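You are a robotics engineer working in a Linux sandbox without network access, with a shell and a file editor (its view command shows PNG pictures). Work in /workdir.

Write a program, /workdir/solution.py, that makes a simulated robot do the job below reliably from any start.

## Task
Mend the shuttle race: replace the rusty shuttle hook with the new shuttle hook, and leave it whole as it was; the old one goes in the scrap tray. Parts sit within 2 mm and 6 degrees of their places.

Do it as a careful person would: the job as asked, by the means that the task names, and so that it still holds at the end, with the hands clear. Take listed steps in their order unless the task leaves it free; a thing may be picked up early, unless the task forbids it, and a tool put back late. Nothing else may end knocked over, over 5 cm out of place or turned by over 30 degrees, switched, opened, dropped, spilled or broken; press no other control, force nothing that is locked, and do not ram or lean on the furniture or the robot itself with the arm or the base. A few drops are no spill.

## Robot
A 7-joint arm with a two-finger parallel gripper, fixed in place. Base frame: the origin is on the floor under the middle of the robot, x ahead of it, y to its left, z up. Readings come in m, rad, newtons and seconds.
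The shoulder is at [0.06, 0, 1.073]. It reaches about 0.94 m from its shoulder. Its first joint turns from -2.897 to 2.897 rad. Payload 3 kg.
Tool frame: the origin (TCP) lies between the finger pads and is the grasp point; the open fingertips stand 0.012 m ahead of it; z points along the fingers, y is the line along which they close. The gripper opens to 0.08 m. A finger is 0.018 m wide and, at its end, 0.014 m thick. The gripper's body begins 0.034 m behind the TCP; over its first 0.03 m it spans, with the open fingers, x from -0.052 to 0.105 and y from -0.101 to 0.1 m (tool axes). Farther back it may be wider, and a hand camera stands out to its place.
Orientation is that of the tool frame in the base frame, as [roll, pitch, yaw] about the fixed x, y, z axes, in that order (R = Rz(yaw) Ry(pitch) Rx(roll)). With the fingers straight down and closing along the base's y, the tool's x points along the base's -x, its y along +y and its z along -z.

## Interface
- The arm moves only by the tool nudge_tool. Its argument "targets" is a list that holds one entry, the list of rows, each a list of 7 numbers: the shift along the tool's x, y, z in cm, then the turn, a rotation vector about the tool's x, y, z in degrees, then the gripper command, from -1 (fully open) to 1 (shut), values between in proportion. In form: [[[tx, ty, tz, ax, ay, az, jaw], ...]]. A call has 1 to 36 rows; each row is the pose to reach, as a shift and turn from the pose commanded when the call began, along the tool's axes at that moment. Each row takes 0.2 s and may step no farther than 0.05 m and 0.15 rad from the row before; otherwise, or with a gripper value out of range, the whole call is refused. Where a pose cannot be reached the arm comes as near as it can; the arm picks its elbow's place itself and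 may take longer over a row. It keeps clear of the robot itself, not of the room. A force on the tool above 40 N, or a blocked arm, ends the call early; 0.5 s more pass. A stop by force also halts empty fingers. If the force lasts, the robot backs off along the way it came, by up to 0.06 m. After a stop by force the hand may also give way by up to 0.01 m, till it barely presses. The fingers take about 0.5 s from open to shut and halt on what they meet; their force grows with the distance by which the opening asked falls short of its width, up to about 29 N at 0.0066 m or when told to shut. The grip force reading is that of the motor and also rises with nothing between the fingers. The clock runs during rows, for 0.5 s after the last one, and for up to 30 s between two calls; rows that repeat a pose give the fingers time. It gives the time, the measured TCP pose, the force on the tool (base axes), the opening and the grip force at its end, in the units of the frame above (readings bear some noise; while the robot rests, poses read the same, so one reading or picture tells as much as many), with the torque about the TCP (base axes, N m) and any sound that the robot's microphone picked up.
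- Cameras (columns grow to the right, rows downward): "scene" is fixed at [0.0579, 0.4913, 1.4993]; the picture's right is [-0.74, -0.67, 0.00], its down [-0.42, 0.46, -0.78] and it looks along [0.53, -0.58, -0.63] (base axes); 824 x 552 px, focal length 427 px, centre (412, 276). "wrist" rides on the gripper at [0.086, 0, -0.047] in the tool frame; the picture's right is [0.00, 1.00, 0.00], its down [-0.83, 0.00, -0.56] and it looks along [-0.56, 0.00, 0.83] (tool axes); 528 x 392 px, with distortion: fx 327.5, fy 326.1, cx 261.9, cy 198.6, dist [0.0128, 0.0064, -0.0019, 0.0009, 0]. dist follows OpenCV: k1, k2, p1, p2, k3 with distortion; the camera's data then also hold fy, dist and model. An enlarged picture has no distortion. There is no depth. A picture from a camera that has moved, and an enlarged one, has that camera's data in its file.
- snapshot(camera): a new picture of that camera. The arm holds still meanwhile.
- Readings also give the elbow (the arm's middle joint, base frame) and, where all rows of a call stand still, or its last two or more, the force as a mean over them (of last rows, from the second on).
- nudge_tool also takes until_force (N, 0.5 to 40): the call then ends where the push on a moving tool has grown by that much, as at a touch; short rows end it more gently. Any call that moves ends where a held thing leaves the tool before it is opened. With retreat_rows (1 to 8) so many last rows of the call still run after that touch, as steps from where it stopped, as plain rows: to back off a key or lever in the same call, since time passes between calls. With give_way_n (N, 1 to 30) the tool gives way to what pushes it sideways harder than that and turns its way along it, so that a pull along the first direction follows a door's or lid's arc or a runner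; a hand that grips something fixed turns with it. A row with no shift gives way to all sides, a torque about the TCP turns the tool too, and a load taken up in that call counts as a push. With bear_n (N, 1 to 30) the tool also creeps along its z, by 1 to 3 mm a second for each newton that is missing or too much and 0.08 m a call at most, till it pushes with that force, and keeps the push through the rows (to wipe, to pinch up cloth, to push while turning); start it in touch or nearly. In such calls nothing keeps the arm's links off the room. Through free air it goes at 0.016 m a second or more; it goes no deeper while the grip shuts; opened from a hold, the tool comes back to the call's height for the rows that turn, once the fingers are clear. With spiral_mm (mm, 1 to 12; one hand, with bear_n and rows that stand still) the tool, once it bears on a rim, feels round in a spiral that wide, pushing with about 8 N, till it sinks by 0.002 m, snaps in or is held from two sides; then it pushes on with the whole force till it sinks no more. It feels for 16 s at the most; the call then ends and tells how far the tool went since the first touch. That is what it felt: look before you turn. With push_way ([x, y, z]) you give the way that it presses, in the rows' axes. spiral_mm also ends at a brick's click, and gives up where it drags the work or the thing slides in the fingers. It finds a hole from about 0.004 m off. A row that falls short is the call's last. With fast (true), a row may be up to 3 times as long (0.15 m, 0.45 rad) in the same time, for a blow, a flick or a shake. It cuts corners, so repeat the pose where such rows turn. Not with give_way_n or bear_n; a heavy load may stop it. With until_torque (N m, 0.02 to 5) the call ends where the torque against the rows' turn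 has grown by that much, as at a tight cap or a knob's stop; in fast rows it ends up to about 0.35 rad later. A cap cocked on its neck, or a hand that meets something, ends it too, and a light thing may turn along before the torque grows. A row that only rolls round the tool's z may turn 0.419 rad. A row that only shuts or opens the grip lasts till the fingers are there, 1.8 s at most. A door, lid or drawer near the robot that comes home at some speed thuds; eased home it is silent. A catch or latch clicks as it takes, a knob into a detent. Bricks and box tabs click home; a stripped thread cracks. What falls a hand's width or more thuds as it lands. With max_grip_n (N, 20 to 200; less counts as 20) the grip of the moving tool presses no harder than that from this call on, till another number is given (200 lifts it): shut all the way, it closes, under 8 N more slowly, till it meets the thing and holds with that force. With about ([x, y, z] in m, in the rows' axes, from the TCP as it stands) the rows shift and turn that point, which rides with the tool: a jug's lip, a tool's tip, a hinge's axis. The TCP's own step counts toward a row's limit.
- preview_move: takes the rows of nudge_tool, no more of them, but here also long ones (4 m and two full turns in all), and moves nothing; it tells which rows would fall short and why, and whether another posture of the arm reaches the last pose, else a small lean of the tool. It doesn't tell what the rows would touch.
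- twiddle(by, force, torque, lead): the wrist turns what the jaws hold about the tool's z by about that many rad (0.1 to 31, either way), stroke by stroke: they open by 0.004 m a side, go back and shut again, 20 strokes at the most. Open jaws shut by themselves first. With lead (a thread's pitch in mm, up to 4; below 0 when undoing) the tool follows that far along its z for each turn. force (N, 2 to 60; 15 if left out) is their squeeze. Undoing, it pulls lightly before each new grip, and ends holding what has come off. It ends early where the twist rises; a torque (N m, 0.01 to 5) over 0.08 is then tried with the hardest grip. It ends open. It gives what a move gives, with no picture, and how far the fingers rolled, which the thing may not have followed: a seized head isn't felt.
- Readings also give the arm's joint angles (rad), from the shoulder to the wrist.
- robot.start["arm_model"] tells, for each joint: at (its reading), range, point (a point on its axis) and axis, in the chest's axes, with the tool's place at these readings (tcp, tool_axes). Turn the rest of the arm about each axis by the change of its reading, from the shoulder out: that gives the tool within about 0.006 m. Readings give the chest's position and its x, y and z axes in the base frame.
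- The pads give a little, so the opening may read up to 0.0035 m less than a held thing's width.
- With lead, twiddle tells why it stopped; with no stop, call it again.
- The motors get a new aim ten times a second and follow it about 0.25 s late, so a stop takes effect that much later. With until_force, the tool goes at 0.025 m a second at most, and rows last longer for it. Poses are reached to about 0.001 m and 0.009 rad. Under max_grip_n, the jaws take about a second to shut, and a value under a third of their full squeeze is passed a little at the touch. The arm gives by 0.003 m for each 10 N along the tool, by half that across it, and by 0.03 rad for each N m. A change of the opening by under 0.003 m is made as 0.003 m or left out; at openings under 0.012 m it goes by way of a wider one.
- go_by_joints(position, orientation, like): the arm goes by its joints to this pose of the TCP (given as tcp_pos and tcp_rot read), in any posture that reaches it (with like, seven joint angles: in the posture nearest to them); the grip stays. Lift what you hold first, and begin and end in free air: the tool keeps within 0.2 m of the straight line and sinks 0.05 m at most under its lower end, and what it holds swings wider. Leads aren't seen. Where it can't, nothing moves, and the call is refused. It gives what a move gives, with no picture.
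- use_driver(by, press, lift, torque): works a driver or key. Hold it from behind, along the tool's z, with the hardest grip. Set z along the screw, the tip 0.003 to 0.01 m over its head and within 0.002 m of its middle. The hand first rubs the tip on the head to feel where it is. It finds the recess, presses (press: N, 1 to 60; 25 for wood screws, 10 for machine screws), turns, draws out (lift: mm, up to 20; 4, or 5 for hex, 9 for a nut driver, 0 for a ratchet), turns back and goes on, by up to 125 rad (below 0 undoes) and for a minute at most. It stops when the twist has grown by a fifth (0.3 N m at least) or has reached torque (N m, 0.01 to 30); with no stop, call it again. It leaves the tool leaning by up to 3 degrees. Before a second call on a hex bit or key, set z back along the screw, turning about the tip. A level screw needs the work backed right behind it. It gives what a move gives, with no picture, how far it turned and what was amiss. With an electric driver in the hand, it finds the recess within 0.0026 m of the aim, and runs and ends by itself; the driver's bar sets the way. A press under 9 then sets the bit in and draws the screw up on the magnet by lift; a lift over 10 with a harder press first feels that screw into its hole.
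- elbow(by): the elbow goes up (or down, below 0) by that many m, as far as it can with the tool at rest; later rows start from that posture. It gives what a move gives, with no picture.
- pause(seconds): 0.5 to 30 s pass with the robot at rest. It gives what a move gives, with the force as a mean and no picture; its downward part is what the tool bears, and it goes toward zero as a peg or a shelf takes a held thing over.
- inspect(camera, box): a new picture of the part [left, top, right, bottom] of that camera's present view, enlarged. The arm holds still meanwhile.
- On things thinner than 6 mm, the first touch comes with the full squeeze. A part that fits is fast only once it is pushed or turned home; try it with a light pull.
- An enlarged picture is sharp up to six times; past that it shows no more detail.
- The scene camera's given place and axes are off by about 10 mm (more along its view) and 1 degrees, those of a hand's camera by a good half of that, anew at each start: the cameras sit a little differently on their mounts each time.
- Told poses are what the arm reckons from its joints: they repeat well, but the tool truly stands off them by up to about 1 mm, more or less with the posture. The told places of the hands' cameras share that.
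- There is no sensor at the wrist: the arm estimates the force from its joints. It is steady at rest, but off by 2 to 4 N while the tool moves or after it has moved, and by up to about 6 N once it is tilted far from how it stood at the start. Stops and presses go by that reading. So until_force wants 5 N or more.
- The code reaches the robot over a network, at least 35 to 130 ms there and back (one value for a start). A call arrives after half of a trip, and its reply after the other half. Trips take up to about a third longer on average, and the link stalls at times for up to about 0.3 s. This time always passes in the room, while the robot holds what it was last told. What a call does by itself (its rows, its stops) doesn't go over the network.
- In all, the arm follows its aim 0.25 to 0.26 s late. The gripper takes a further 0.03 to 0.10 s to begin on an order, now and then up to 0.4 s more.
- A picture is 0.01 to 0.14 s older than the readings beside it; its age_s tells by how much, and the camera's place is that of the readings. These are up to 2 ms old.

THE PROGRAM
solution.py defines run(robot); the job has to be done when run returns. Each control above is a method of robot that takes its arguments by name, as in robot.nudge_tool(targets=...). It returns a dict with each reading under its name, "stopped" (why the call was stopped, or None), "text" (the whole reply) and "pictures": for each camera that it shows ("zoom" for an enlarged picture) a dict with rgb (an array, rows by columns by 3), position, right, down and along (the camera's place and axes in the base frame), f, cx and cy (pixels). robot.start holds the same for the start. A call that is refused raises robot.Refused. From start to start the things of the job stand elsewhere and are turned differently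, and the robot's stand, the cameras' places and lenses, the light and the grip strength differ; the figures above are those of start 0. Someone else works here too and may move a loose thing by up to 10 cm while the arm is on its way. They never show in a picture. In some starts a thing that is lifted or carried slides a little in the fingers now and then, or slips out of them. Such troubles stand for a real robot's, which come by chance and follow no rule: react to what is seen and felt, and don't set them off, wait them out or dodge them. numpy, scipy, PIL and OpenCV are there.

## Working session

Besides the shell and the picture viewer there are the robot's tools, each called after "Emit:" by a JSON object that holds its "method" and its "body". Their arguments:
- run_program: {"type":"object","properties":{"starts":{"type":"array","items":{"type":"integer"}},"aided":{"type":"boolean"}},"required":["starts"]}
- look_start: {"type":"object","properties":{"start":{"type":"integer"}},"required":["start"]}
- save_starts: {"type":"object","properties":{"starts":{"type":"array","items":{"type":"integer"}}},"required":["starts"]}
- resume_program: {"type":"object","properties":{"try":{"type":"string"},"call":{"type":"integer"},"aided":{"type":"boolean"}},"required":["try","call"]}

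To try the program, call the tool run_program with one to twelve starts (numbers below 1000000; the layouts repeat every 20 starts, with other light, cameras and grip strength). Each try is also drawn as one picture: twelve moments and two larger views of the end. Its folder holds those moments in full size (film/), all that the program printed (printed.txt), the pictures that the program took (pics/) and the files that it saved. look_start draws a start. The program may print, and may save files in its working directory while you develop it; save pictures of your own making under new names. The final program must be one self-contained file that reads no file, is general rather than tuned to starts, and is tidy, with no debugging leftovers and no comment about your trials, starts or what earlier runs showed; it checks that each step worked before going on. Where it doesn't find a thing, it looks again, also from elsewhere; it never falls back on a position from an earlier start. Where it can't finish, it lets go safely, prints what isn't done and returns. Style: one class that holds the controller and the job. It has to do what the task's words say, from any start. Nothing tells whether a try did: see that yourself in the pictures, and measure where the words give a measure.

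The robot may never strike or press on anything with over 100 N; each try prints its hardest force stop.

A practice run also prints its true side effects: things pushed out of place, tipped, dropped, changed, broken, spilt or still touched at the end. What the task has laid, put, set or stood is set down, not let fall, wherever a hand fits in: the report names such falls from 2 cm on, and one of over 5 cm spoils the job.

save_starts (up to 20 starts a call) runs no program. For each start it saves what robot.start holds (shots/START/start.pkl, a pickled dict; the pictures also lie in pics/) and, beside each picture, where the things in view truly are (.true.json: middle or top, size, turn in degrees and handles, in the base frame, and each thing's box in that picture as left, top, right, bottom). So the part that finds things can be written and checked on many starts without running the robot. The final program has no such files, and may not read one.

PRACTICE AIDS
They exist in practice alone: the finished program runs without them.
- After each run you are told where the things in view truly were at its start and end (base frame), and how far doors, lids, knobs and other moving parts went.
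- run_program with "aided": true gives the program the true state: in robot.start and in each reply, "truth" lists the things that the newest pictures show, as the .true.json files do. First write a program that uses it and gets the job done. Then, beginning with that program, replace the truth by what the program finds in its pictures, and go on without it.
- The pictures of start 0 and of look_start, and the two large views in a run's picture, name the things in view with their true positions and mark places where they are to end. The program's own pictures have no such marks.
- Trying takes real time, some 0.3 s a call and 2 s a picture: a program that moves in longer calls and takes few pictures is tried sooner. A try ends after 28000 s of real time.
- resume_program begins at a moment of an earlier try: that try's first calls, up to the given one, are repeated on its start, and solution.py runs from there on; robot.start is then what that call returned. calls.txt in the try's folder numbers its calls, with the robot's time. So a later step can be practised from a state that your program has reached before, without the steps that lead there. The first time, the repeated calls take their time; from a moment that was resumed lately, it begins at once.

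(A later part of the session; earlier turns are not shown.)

View /workdir/dev/ov0.jpg

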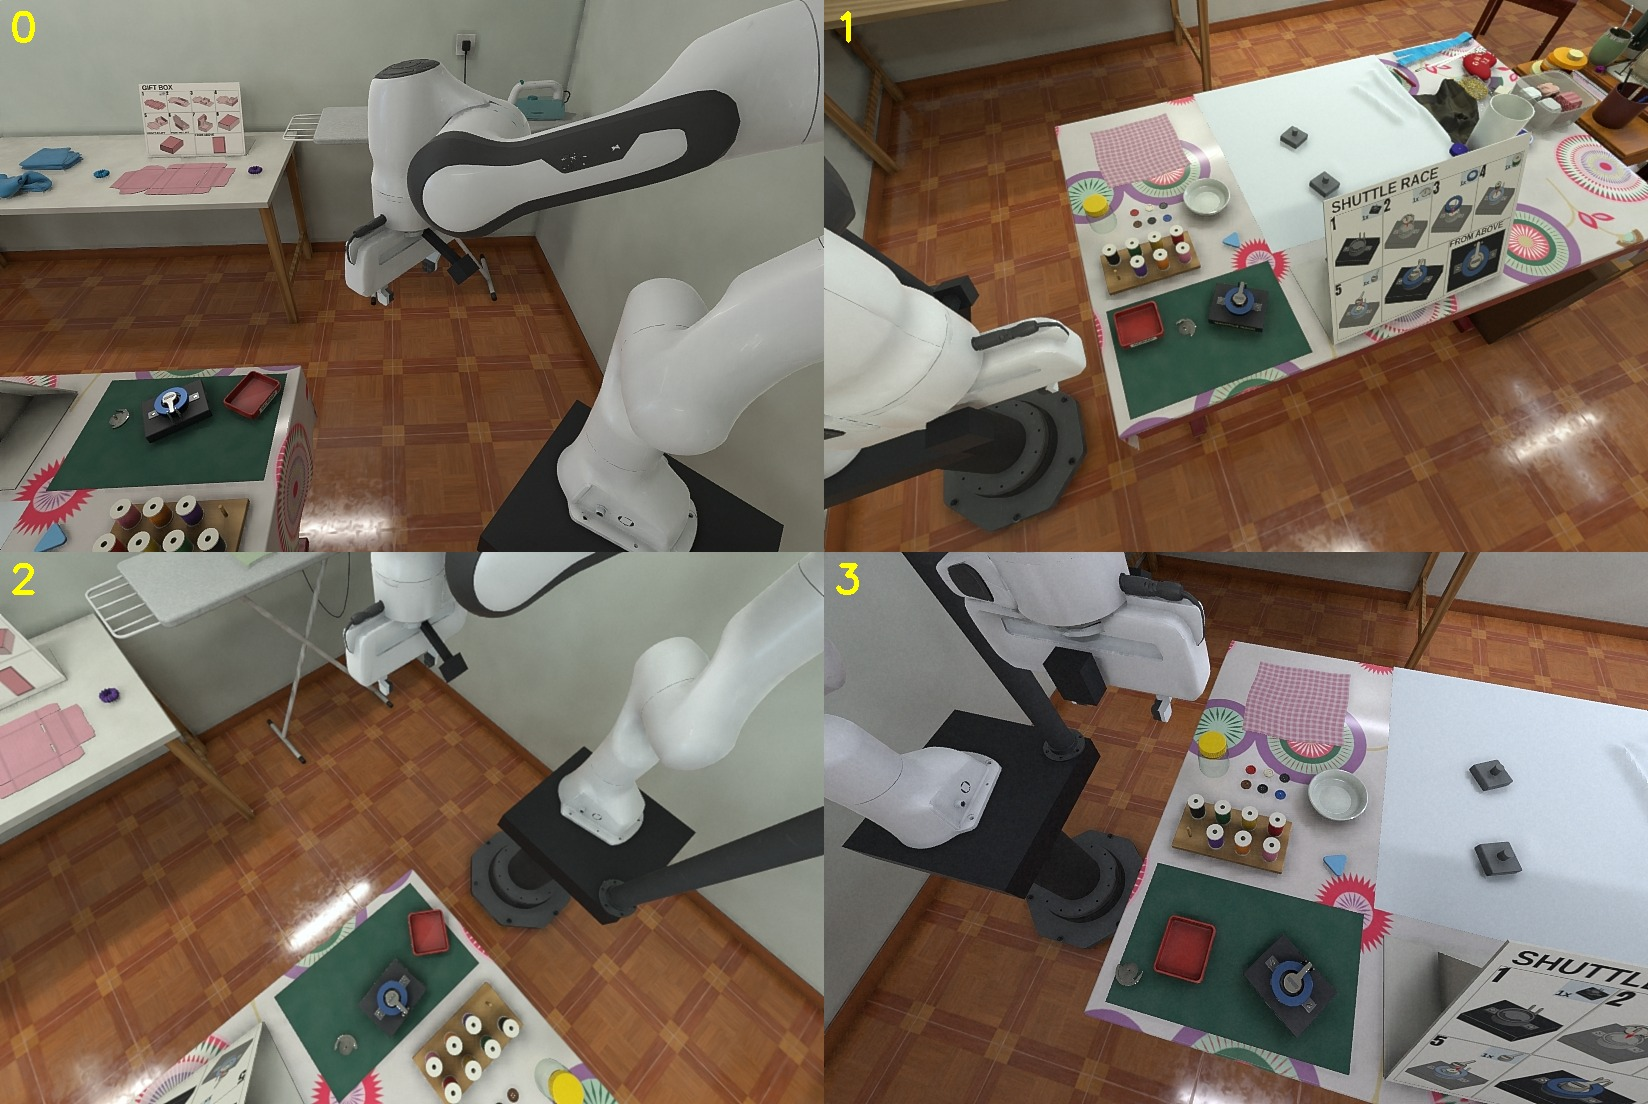

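View /workdir/dev/ov1.jpg

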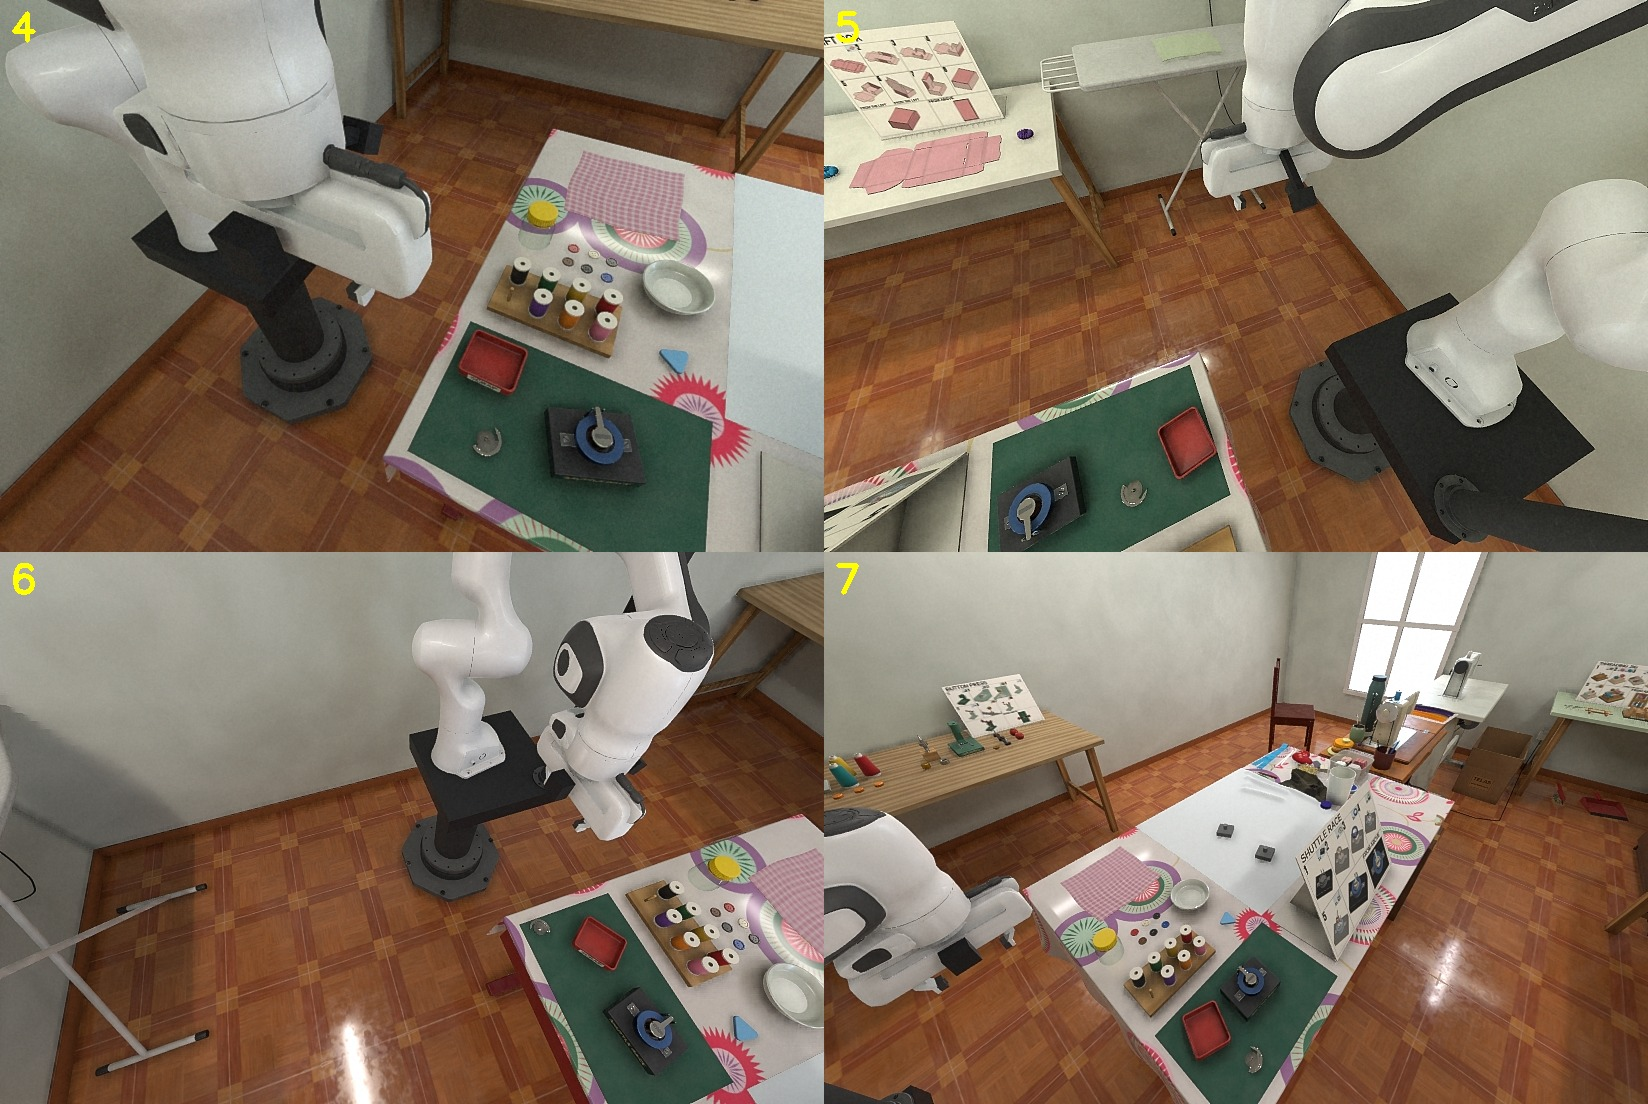

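View /workdir/dev/ov2.jpg

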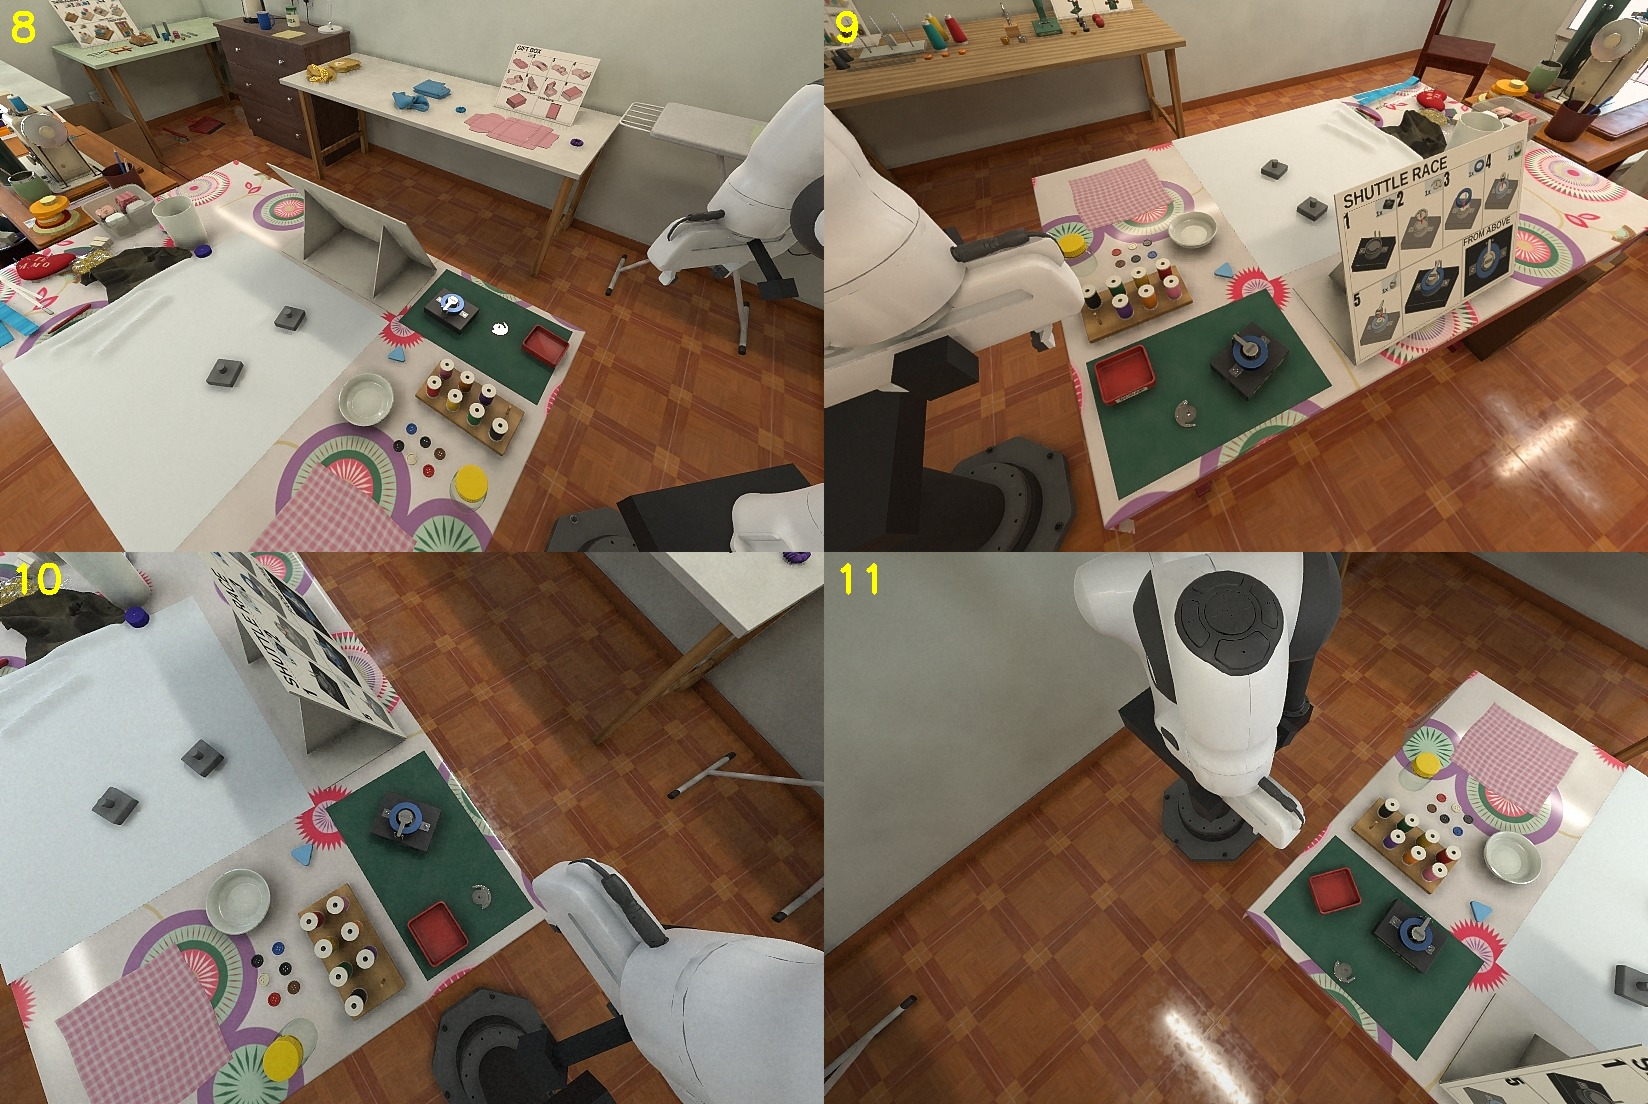

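View /workdir/dev/ov3.jpg

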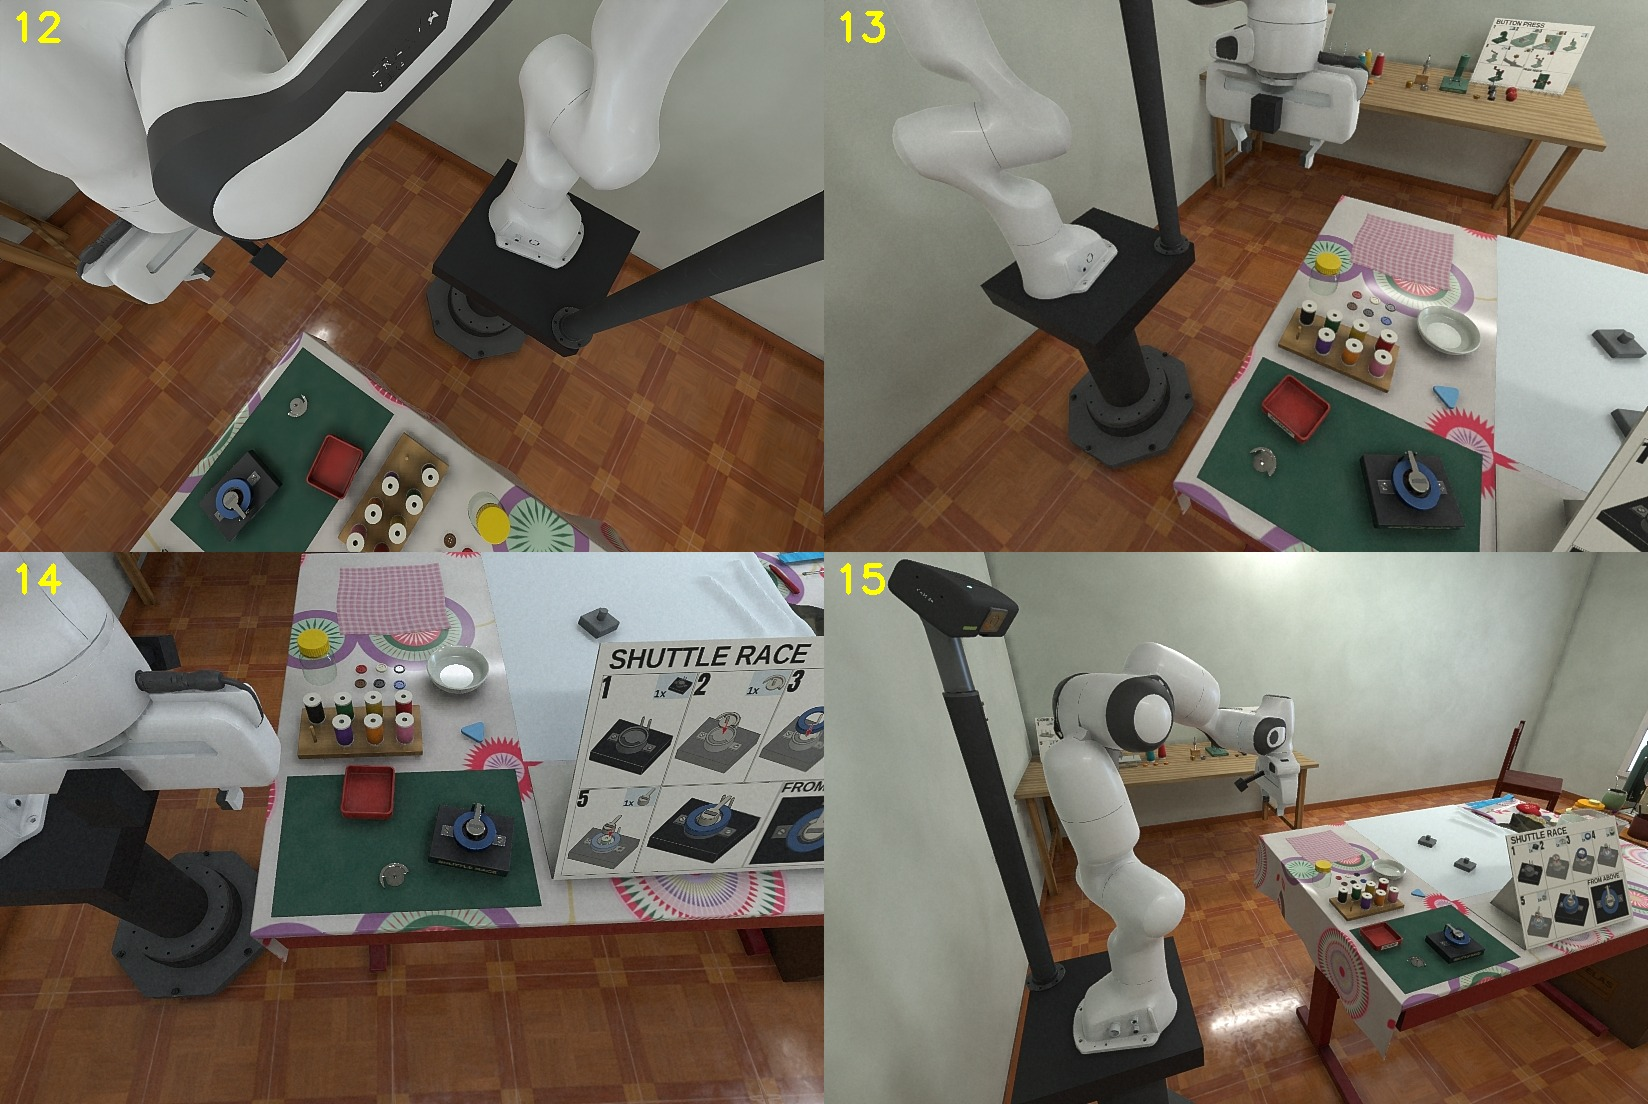

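View /workdir/dev/ov4.jpg

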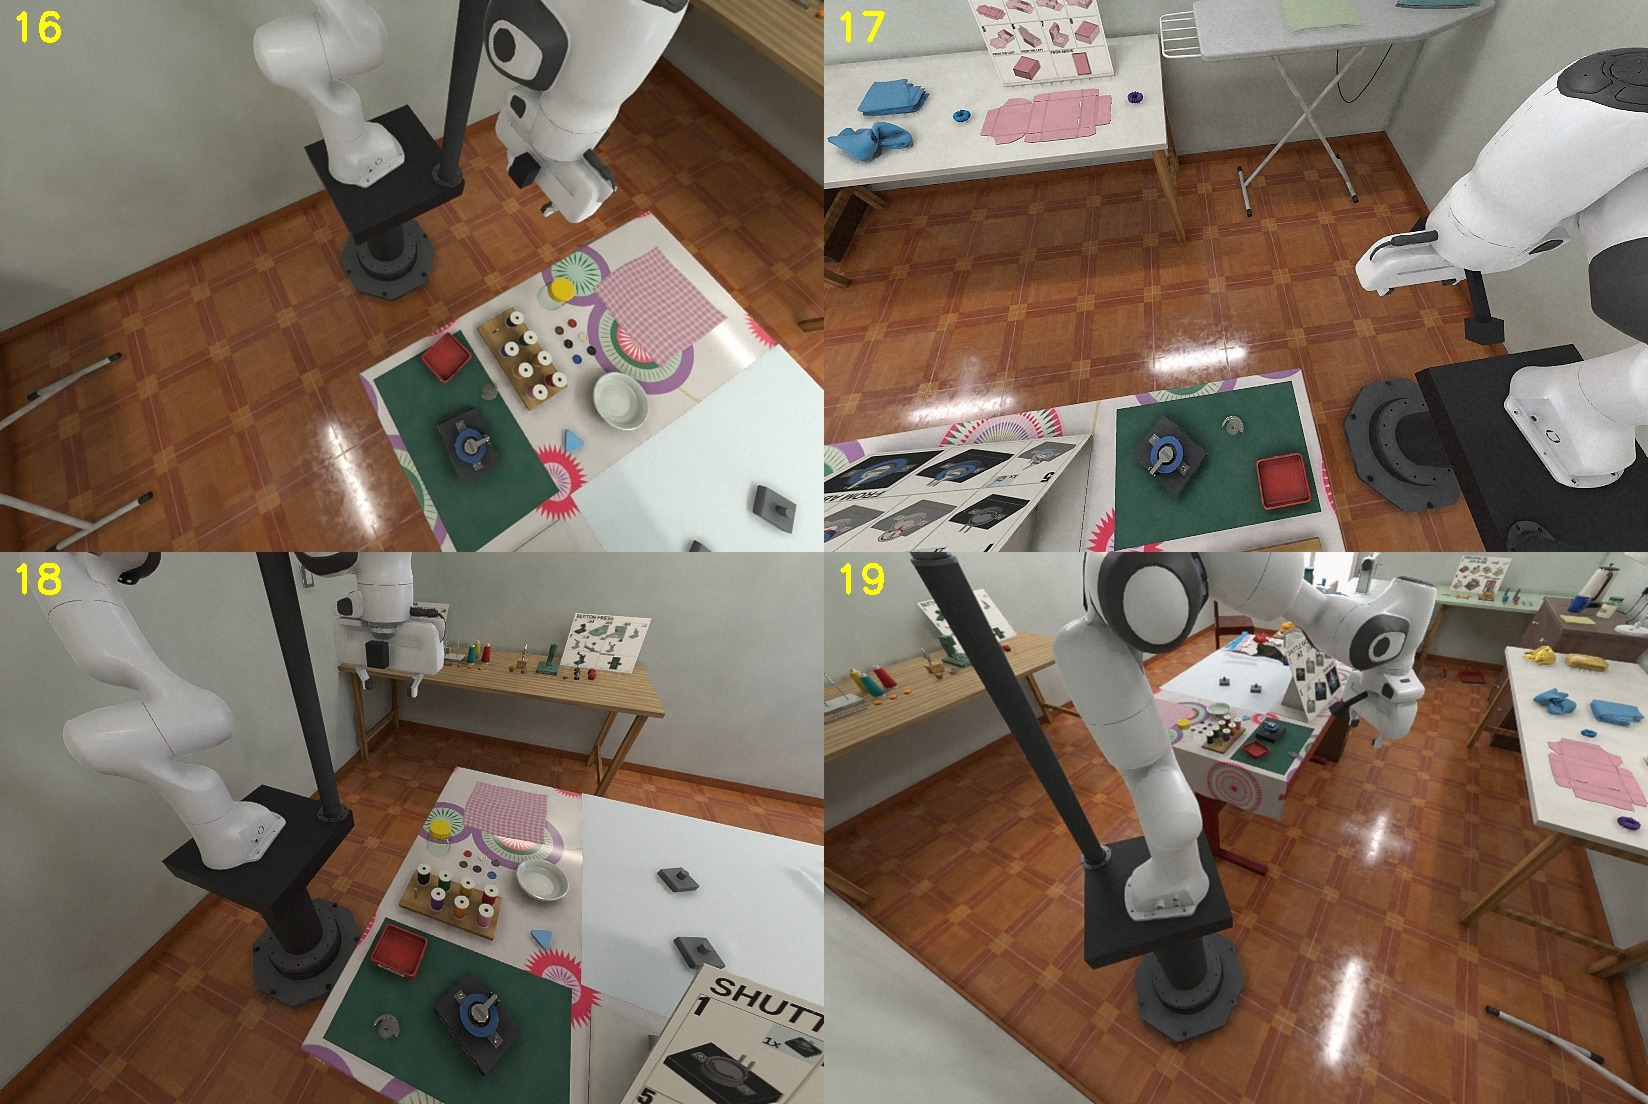

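```bash
cd /workdir; cat > solution.py <<'E'
import numpy as np
def run(robot):
    for box in ([500,115,715,375],[515,190,625,290],[600,160,710,260],[520,265,630,370],[600,215,705,320],[380,305,480,405],[335,390,390,440],[260,335,340,415]):
        r=robot.inspect(camera='scene',box=box)
        z=r['pictures']['zoom']
        print(box,z['rgb'].shape,{k:v for k,v in z.items() if k!='rgb'})
        print(r['text'])
    print([m for m in dir(robot) if not m.startswith('_')])
E
```

```text
(no output)
```

Emit:
{"method": "run_program", "body": {"starts": [9], "aided": true}}

```text
start 9: the program ran to its end; ended at 1 s after 8 calls; force stops 0; side effects: none; picture: runs/003_start9/film.png
truly, at the start (base frame, m): race block middle [0.179, 0.781, 0.804], turned 111.0 degrees; new shuttle hook middle [0.213, 0.649, 0.784], turned 177.0 degrees; race ring middle [0.179, 0.781, 0.816], turned 111.0 degrees; bobbin case middle [0.168, 0.776, 0.823], turned 111.0 degrees; rusty shuttle hook middle [0.176, 0.779, 0.82], turned 111.0 degrees; race scrap top [0.11, 0.583, 0.781], turned 90.0 degrees; scrap tray middle [0.11, 0.583, 0.787], turned 90.0 degrees; thread spool middle [-0.006, 0.616, 0.809], turned -88.0 degrees; thread spool middle [-0.054, 0.568, 0.809], turned -9.0 degrees; thread spool middle [-0.006, 0.664, 0.809], turned -136.0 degrees; thread spool middle [-0.054, 0.616, 0.809], turned -171.0 degrees; spool rack middle [-0.03, 0.64, 0.798], turned -90.0 degrees; thread spool middle [-0.006, 0.712, 0.809], turned 18.0 degrees; thread spool middle [-0.054, 0.664, 0.809], turned -127.0 degrees; thread spool middle [-0.054, 0.712, 0.809], turned 135.0 degrees; lid middle [-0.17, 0.565, 0.844], turned -90.0 degrees
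truly, at the end (base frame, m): race block middle [0.179, 0.781, 0.804], turned 111.0 degrees; new shuttle hook middle [0.213, 0.649, 0.784], turned 177.0 degrees; race ring middle [0.179, 0.781, 0.816], turned 111.0 degrees; bobbin case middle [0.168, 0.776, 0.823], turned 111.0 degrees; rusty shuttle hook middle [0.176, 0.779, 0.82], turned 111.0 degrees; race scrap top [0.11, 0.583, 0.781], turned 90.0 degrees; scrap tray middle [0.11, 0.583, 0.787], turned 90.0 degrees; thread spool middle [-0.006, 0.616, 0.809], turned -88.0 degrees; thread spool middle [-0.054, 0.568, 0.809], turned -9.0 degrees; thread spool middle [-0.006, 0.664, 0.809], turned -136.0 degrees; thread spool middle [-0.054, 0.616, 0.809], turned -171.0 degrees; spool rack middle [-0.03, 0.64, 0.798], turned -90.0 degrees; thread spool middle [-0.006, 0.712, 0.809], turned 18.0 degrees; thread spool middle [-0.054, 0.664, 0.809], turned -127.0 degrees; thread spool middle [-0.054, 0.712, 0.809], turned 135.0 degrees; lid middle [-0.17, 0.565, 0.844], turned -90.0 degrees
 3) {'position': array([0.3917, 0.6542, 1.3341]), 'right': array([0.4564, 0.8898, 0.    ]), 'down': array([ 0.701 , -0.3595, -0.6159]), 'along': array([-0.5481,  0.2811, -0.7878]), 'f': 726.0, 'cx': -3.1, 'cy': 341.8, 'age_s': 0.073}
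2.12 times; it has an f, cx and cy of its own
[515, 190, 625, 290] (552, 824, 3) {'position': array([0.3917, 0.6542, 1.3341]), 'right': array([0.4564, 0.8898, 0.    ]), 'down': array([ 0.701 , -0.3595, -0.6159]), 'along': array([-0.5481,  0.2811, -0.7878]), 'f': 1887.5, 'cx': -460.2, 'cy': 474.7, 'age_s': 0.076}
5.52 times; it has an f, cx and cy of its own
[600, 160, 710, 260] (552, 824, 3) {'position': array([0.3917, 0.6542, 1.3341]), 'right': array([0.4564, 0.8898, 0.    ]), 'down': array([ 0.701 , -0.3595, -0.6159]), 'along': array([-0.5481,  0.2811, -0.7878]), 'f': 1887.5, 'cx': -929.4, 'cy': 640.3, 'age_s': 0.09}
5.52 times; it has an f, cx and cy of its own
[520, 265, 630, 370] (552, 824, 3) {'position': array([0.3917, 0.6542, 1.3341]), 'right': array([0.4564, 0.8898, 0.    ]), 'down': array([ 0.701 , -0.3595, -0.6159]), 'along': array([-0.5481,  0.2811, -0.7878]), 'f': 1797.6, 'cx': -444.9, 'cy': 57.8, 'age_s': 0.113}
5.26 times; it has an f, cx and cy of its own
[600, 215, 705, 320] (552, 824, 3) {'position': array([0.3917, 0.6542, 1.3341]), 'right': array([0.4564, 0.8898, 0.    ]), 'down': array([ 0.701 , -0.3595, -0.6159]), 'along': array([-0.5481,  0.2811, -0.7878]), 'f': 1797.6, 'cx': -852.3, 'cy': 320.7, 'age_s': 0.059}
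5.26 times; it has an f, cx and cy of its own
[380, 305, 480, 405] (552, 824, 3) {'position': array([0.3917, 0.6542, 1.3341]), 'right': array([0.4564, 0.8898, 0.    ]), 'down': array([ 0.701 , -0.3595, -0.6159]), 'along': array([-0.5481,  0.2811, -0.7878]), 'f': 1887.5, 'cx': 312.6, 'cy': -160.1, 'age_s': 0.072}
5.52 times; it has an f, cx and cy of its own
[335, 390, 390, 440] (552, 824, 3) {'position': array([0.3917, 0.6542, 1.3341]), 'right': array([0.4564, 0.8898, 0.    ]), 'down': array([ 0.701 , -0.3595, -0.6159]), 'along': array([-0.5481,  0.2811, -0.7878]), 'f': 3775.0, 'cx': 958.5, 'cy': -1258.6, 'age_s': 0.095}
11.04 times; it has an f, cx and cy of its own
[260, 335, 340, 415] (552, 824, 3) {'position': array([0.3917, 0.6542, 1.3341]), 'right': array([0.4564, 0.8898, 0.    ]), 'down': array([ 0.701 , -0.3595, -0.6159]), 'along': array([-0.5481,  0.2811, -0.7878]), 'f': 2359.4, 'cx': 1184.8, 'cy': -407.1, 'age_s': 0.098}
6.90 times; it has an f, cx and cy of its own
['Refused', 'start']
```

```bash
cd /workdir; ls runs/003_start9 runs/003_start9/pics; cat runs/003_start9/calls.txt; python3 -c "
from PIL import Image
import glob,numpy as np
f=sorted(glob.glob('runs/003_start9/pics/*zoom*.png'))
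a=[np.array(Image.open(x).convert('RGB')) for x in f]
Image.fromarray(np.vstack([np.hstack(a[1:3]),np.hstack(a[3:5])])).save('dev/a.png')
Image.fromarray(np.vstack([np.hstack([a[0],a[5]]),np.hstack(a[6:8])])).save('dev/b.png')
"
```

```text
runs/003_start9:
calls.txt
film
film.png
pics
printed.txt
solution.py

runs/003_start9/pics:
000_scene.json
000_scene.png
000_wrist.json
000_wrist.png
001_zoom.json
001_zoom.png
002_zoom.json
002_zoom.png
003_zoom.json
003_zoom.png
004_zoom.json
004_zoom.png
005_zoom.json
005_zoom.png
006_zoom.json
006_zoom.png
007_zoom.json
007_zoom.png
008_zoom.json
008_zoom.png
1 0.1 s inspect
2 0.1 s inspect
3 0.2 s inspect
4 0.3 s inspect
5 0.4 s inspect
6 0.5 s inspect
7 0.6 s inspect
8 0.6 s inspect
```

View /workdir/dev/a.png

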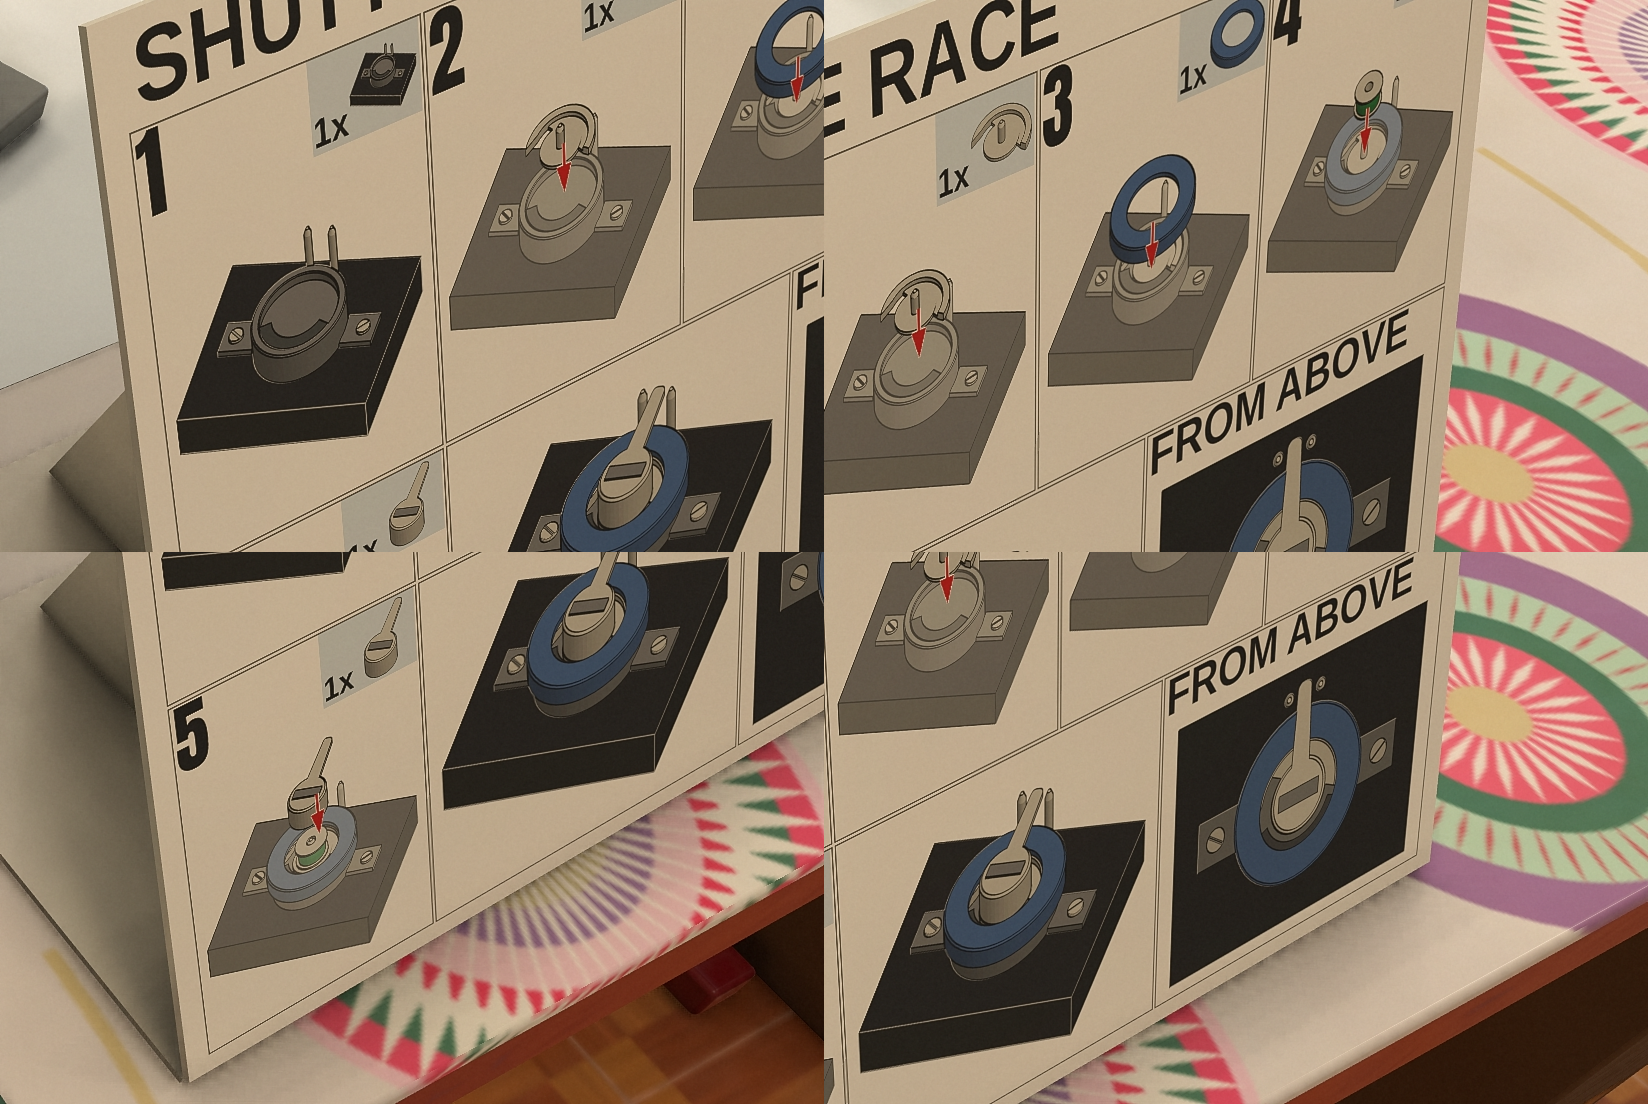

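View /workdir/dev/b.png

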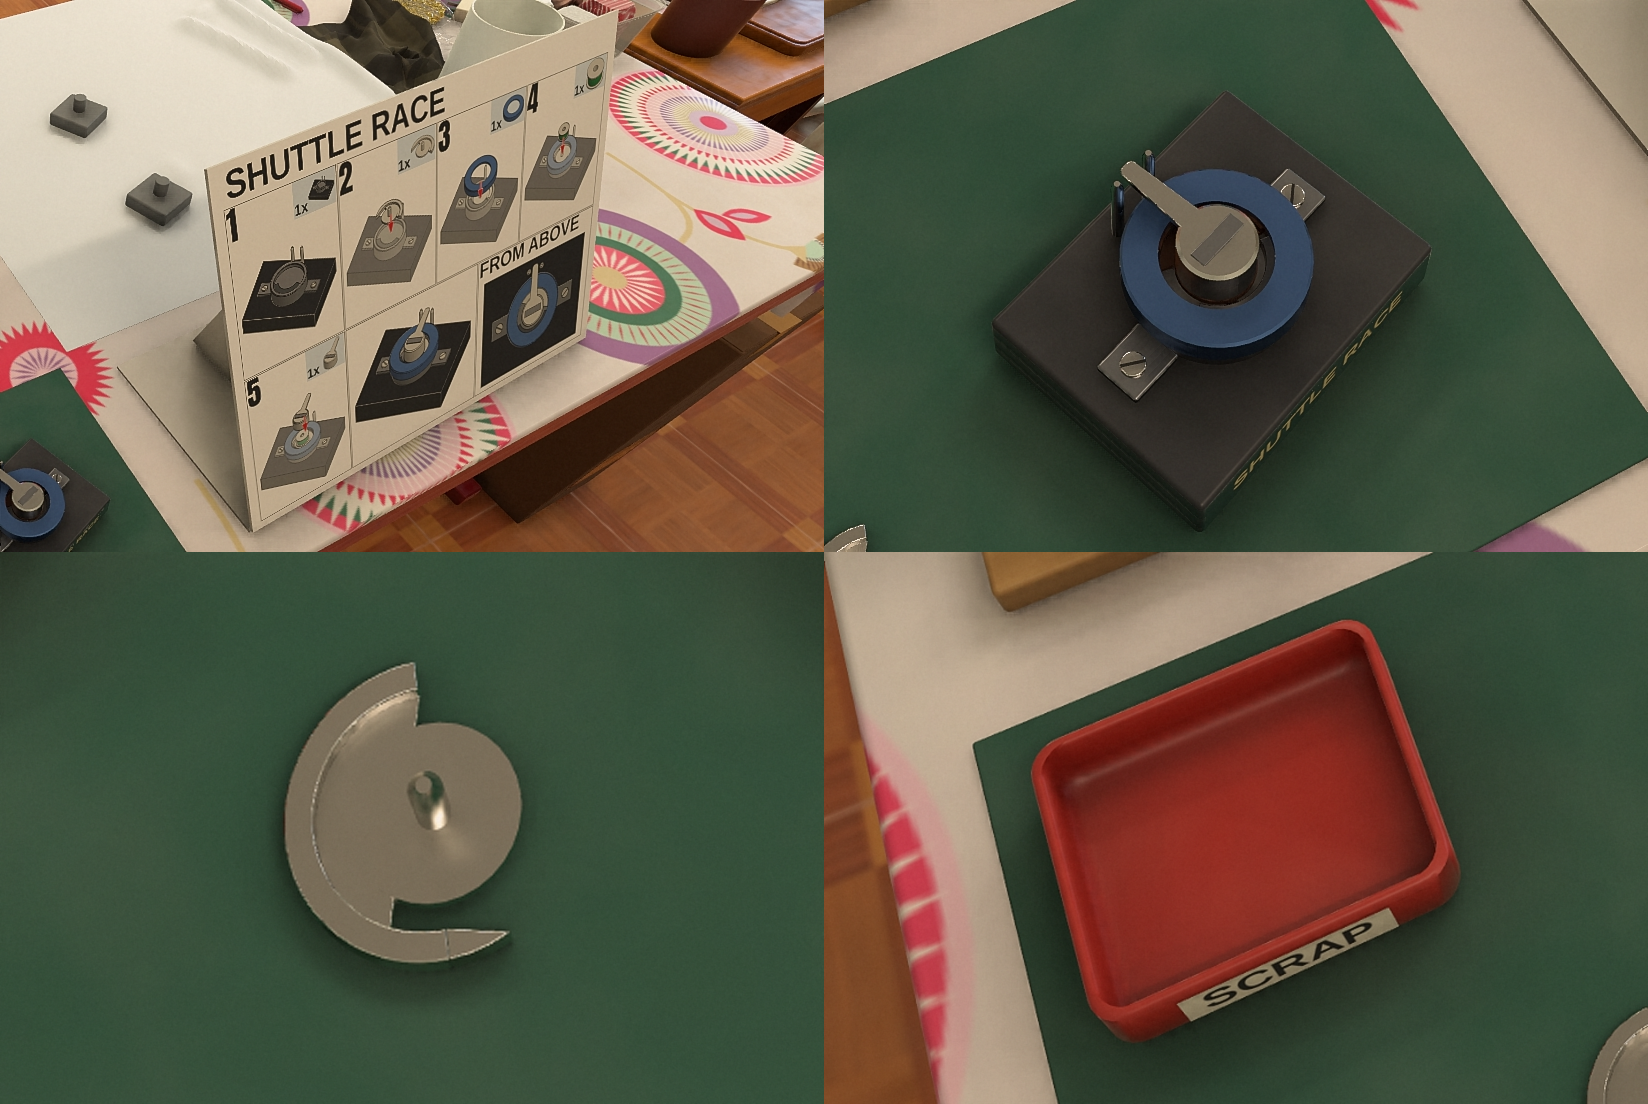

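```bash
cd /workdir; cat > dev/lib0.py <<'E'
import numpy as np, cv2, pickle
from scipy.spatial.transform import Rotation as Rot

def down(a, lean=0.0):
    x=np.array([np.cos(a),np.sin(a),0]); z=np.array([0,0,-1.]); R=np.column_stack([x,np.cross(z,x),z])
    return R@Rot.from_rotvec([0,lean,0]).as_matrix()
def wrap(a): return (a+np.pi)%(2*np.pi)-np.pi

class Dev:
    def __init__(s, robot):
        s.robot=robot; s.take(robot.start); s.jaw=1-2*min(s.width,0.08)/0.08; s.n=0; s.truth={}; s.tr(robot.start); s.log=[]
    def tr(s,r):
        t=r.get('truth')
        if not t: return
        if isinstance(t,dict):
            t=t.get('things') or sum([ (v['things'] if isinstance(v,dict) else v) for v in t.values()],[])
        for k in t: s.truth[k['name']]=k
    def take(s,r):
        if 'tcp_pos' in r:
            s.p=np.array(r['tcp_pos']); s.R=Rot.from_euler('xyz',r['tcp_rot']).as_matrix(); s.width=r['gripper_width']; s.q=np.array(r['joint angles']); s.r=r
        return r
    def rows(s,p,R,step,turn,jaw,via=None):
        d=s.R.T@(p-s.p); w=Rot.from_matrix(s.R.T@R).as_rotvec()
        n=int(max(1,np.ceil(np.linalg.norm(d)/step),np.ceil(np.linalg.norm(w)/turn)))
        return [[*(d*100*k/n),*(np.degrees(w)*k/n),jaw] for k in range(1,n+1)]
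    def move(s,p,R=None,step=0.03,turn=0.12,**kw):
        R=s.R if R is None else R; p=np.array(p,float)
        while True:
            rows=s.rows(p,R,step,turn,s.jaw)
            r=s.take(s.robot.nudge_tool(targets=[[[float(v) for v in x] for x in rows[:36]]],**kw))
            if len(rows)<=36 or r['stopped']: break
        e=(s.p-p)*1000; w=np.degrees(Rot.from_matrix(s.R@R.T).as_rotvec())
        print('move',np.round(p,4),'err mm',np.round(e,1),'deg',np.round(w,2),'F',r['force'],'w',s.width,'q',np.round(s.q,2),r['stopped'] or '')
        return r
    def grip(s,w,n=1,**kw):
        s.jaw=float(np.clip(1-2*w/0.08,-1,1))
        r=s.take(s.robot.nudge_tool(targets=[[[0,0,0,0,0,0,s.jaw]]*n],**kw))
        print('grip',w,'->',s.width,r['grip_force'],r['force'],r['stopped'],np.round(s.p,4))
        return r
    def heading(s): return np.arctan2(s.R[1,0],s.R[0,0])
    def turn_to(s,p,a,lean=0.0):
        az0=np.arctan2(s.p[1],s.p[0]-0.06); az1=np.arctan2(p[1],p[0]-0.06)
        rel=lambda v:(v-np.radians(45))%(2*np.pi)+np.radians(45)
        a0=az0+rel(s.heading()-az0); a1=az1+rel(a-az1)
        n=int(np.ceil(abs(a1-a0)/2.0)) or 1; p0=s.p.copy()
        for k in range(1,n+1):
            s.move(p0+(np.array(p)-p0)*k/n,down(a0+(a1-a0)*k/n,lean*k/n))
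    def snap(s,tag,cam='wrist'):
        r=s.robot.snapshot(camera=cam); s.tr(r); s.take(r)
        pic=r['pictures'][cam]; s.store(tag,pic); return pic
    def store(s,tag,pic):
        s.n+=1
        pickle.dump(dict(pic=pic,p=s.p,R=s.R,q=s.q,w=s.width,truth=dict(s.truth)),open(f'v{s.n:03d}_{tag}.pkl','wb'))
    def cam(s):
        C=s.p+s.R@np.array([0.086,0,-0.047]); M=s.R@np.array([[0,1,0],[-0.826,0,-0.564],[-0.564,0,0.826]]).T
        return C,M
    def zoom(s,tag,X,half):
        C,M=s.cam(); c=M.T@(np.array(X)-C); u=262+327*c[0]/c[2]; v=198+327*c[1]/c[2]; h=half*327/c[2]
        h=min(h,195); w=min(h*528/392,263)
        u=np.clip(u,w,528-w); v=np.clip(v,h,392-h)
        r=s.robot.inspect(camera='wrist',box=[int(u-w),int(v-h),int(u+w),int(v+h)]); s.tr(r)
        pic=r['pictures']['zoom']; s.store(tag,pic); return pic
    def look_pose(s,X,a,dist,lean=0.0):
        R=down(a,lean); al=R@np.array([-0.564,0,0.826])
        return np.array(X)-al*dist-R@np.array([0.086,0,-0.047])
E
cat > dev/e1.py <<'E'
def run(robot):
    s=Dev(robot); print(robot.start['truth'])
    b=s.truth['race block']; B=np.array([*b['centre'][:2],0.82]); psi=np.radians(b['yaw'])
    s.jaw=-1
    for da,dist in ((-90,0.25),(-90,0.15),(180,0.15),(90,0.15)):
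        a=psi+np.radians(da)
        s.turn_to(s.look_pose(B,a,dist),a)
        r=s.robot.snapshot(camera='wrist'); print(r['text'], r.keys())
        s.snap('full'); s.zoom('z',B,0.04)
    print(s.r['text'], s.r.keys())
    h=s.truth['new shuttle hook']; H=np.array(h['centre'])
    s.move(s.p+[0,0,0.05])
    for da in (90,180,270):
        a=psi+np.radians(da)
        s.turn_to(s.look_pose(H,a,0.18),a)
        s.zoom('h',H,0.028)
E
cat dev/lib0.py dev/e1.py > solution.py
```

```text
(no output)
```

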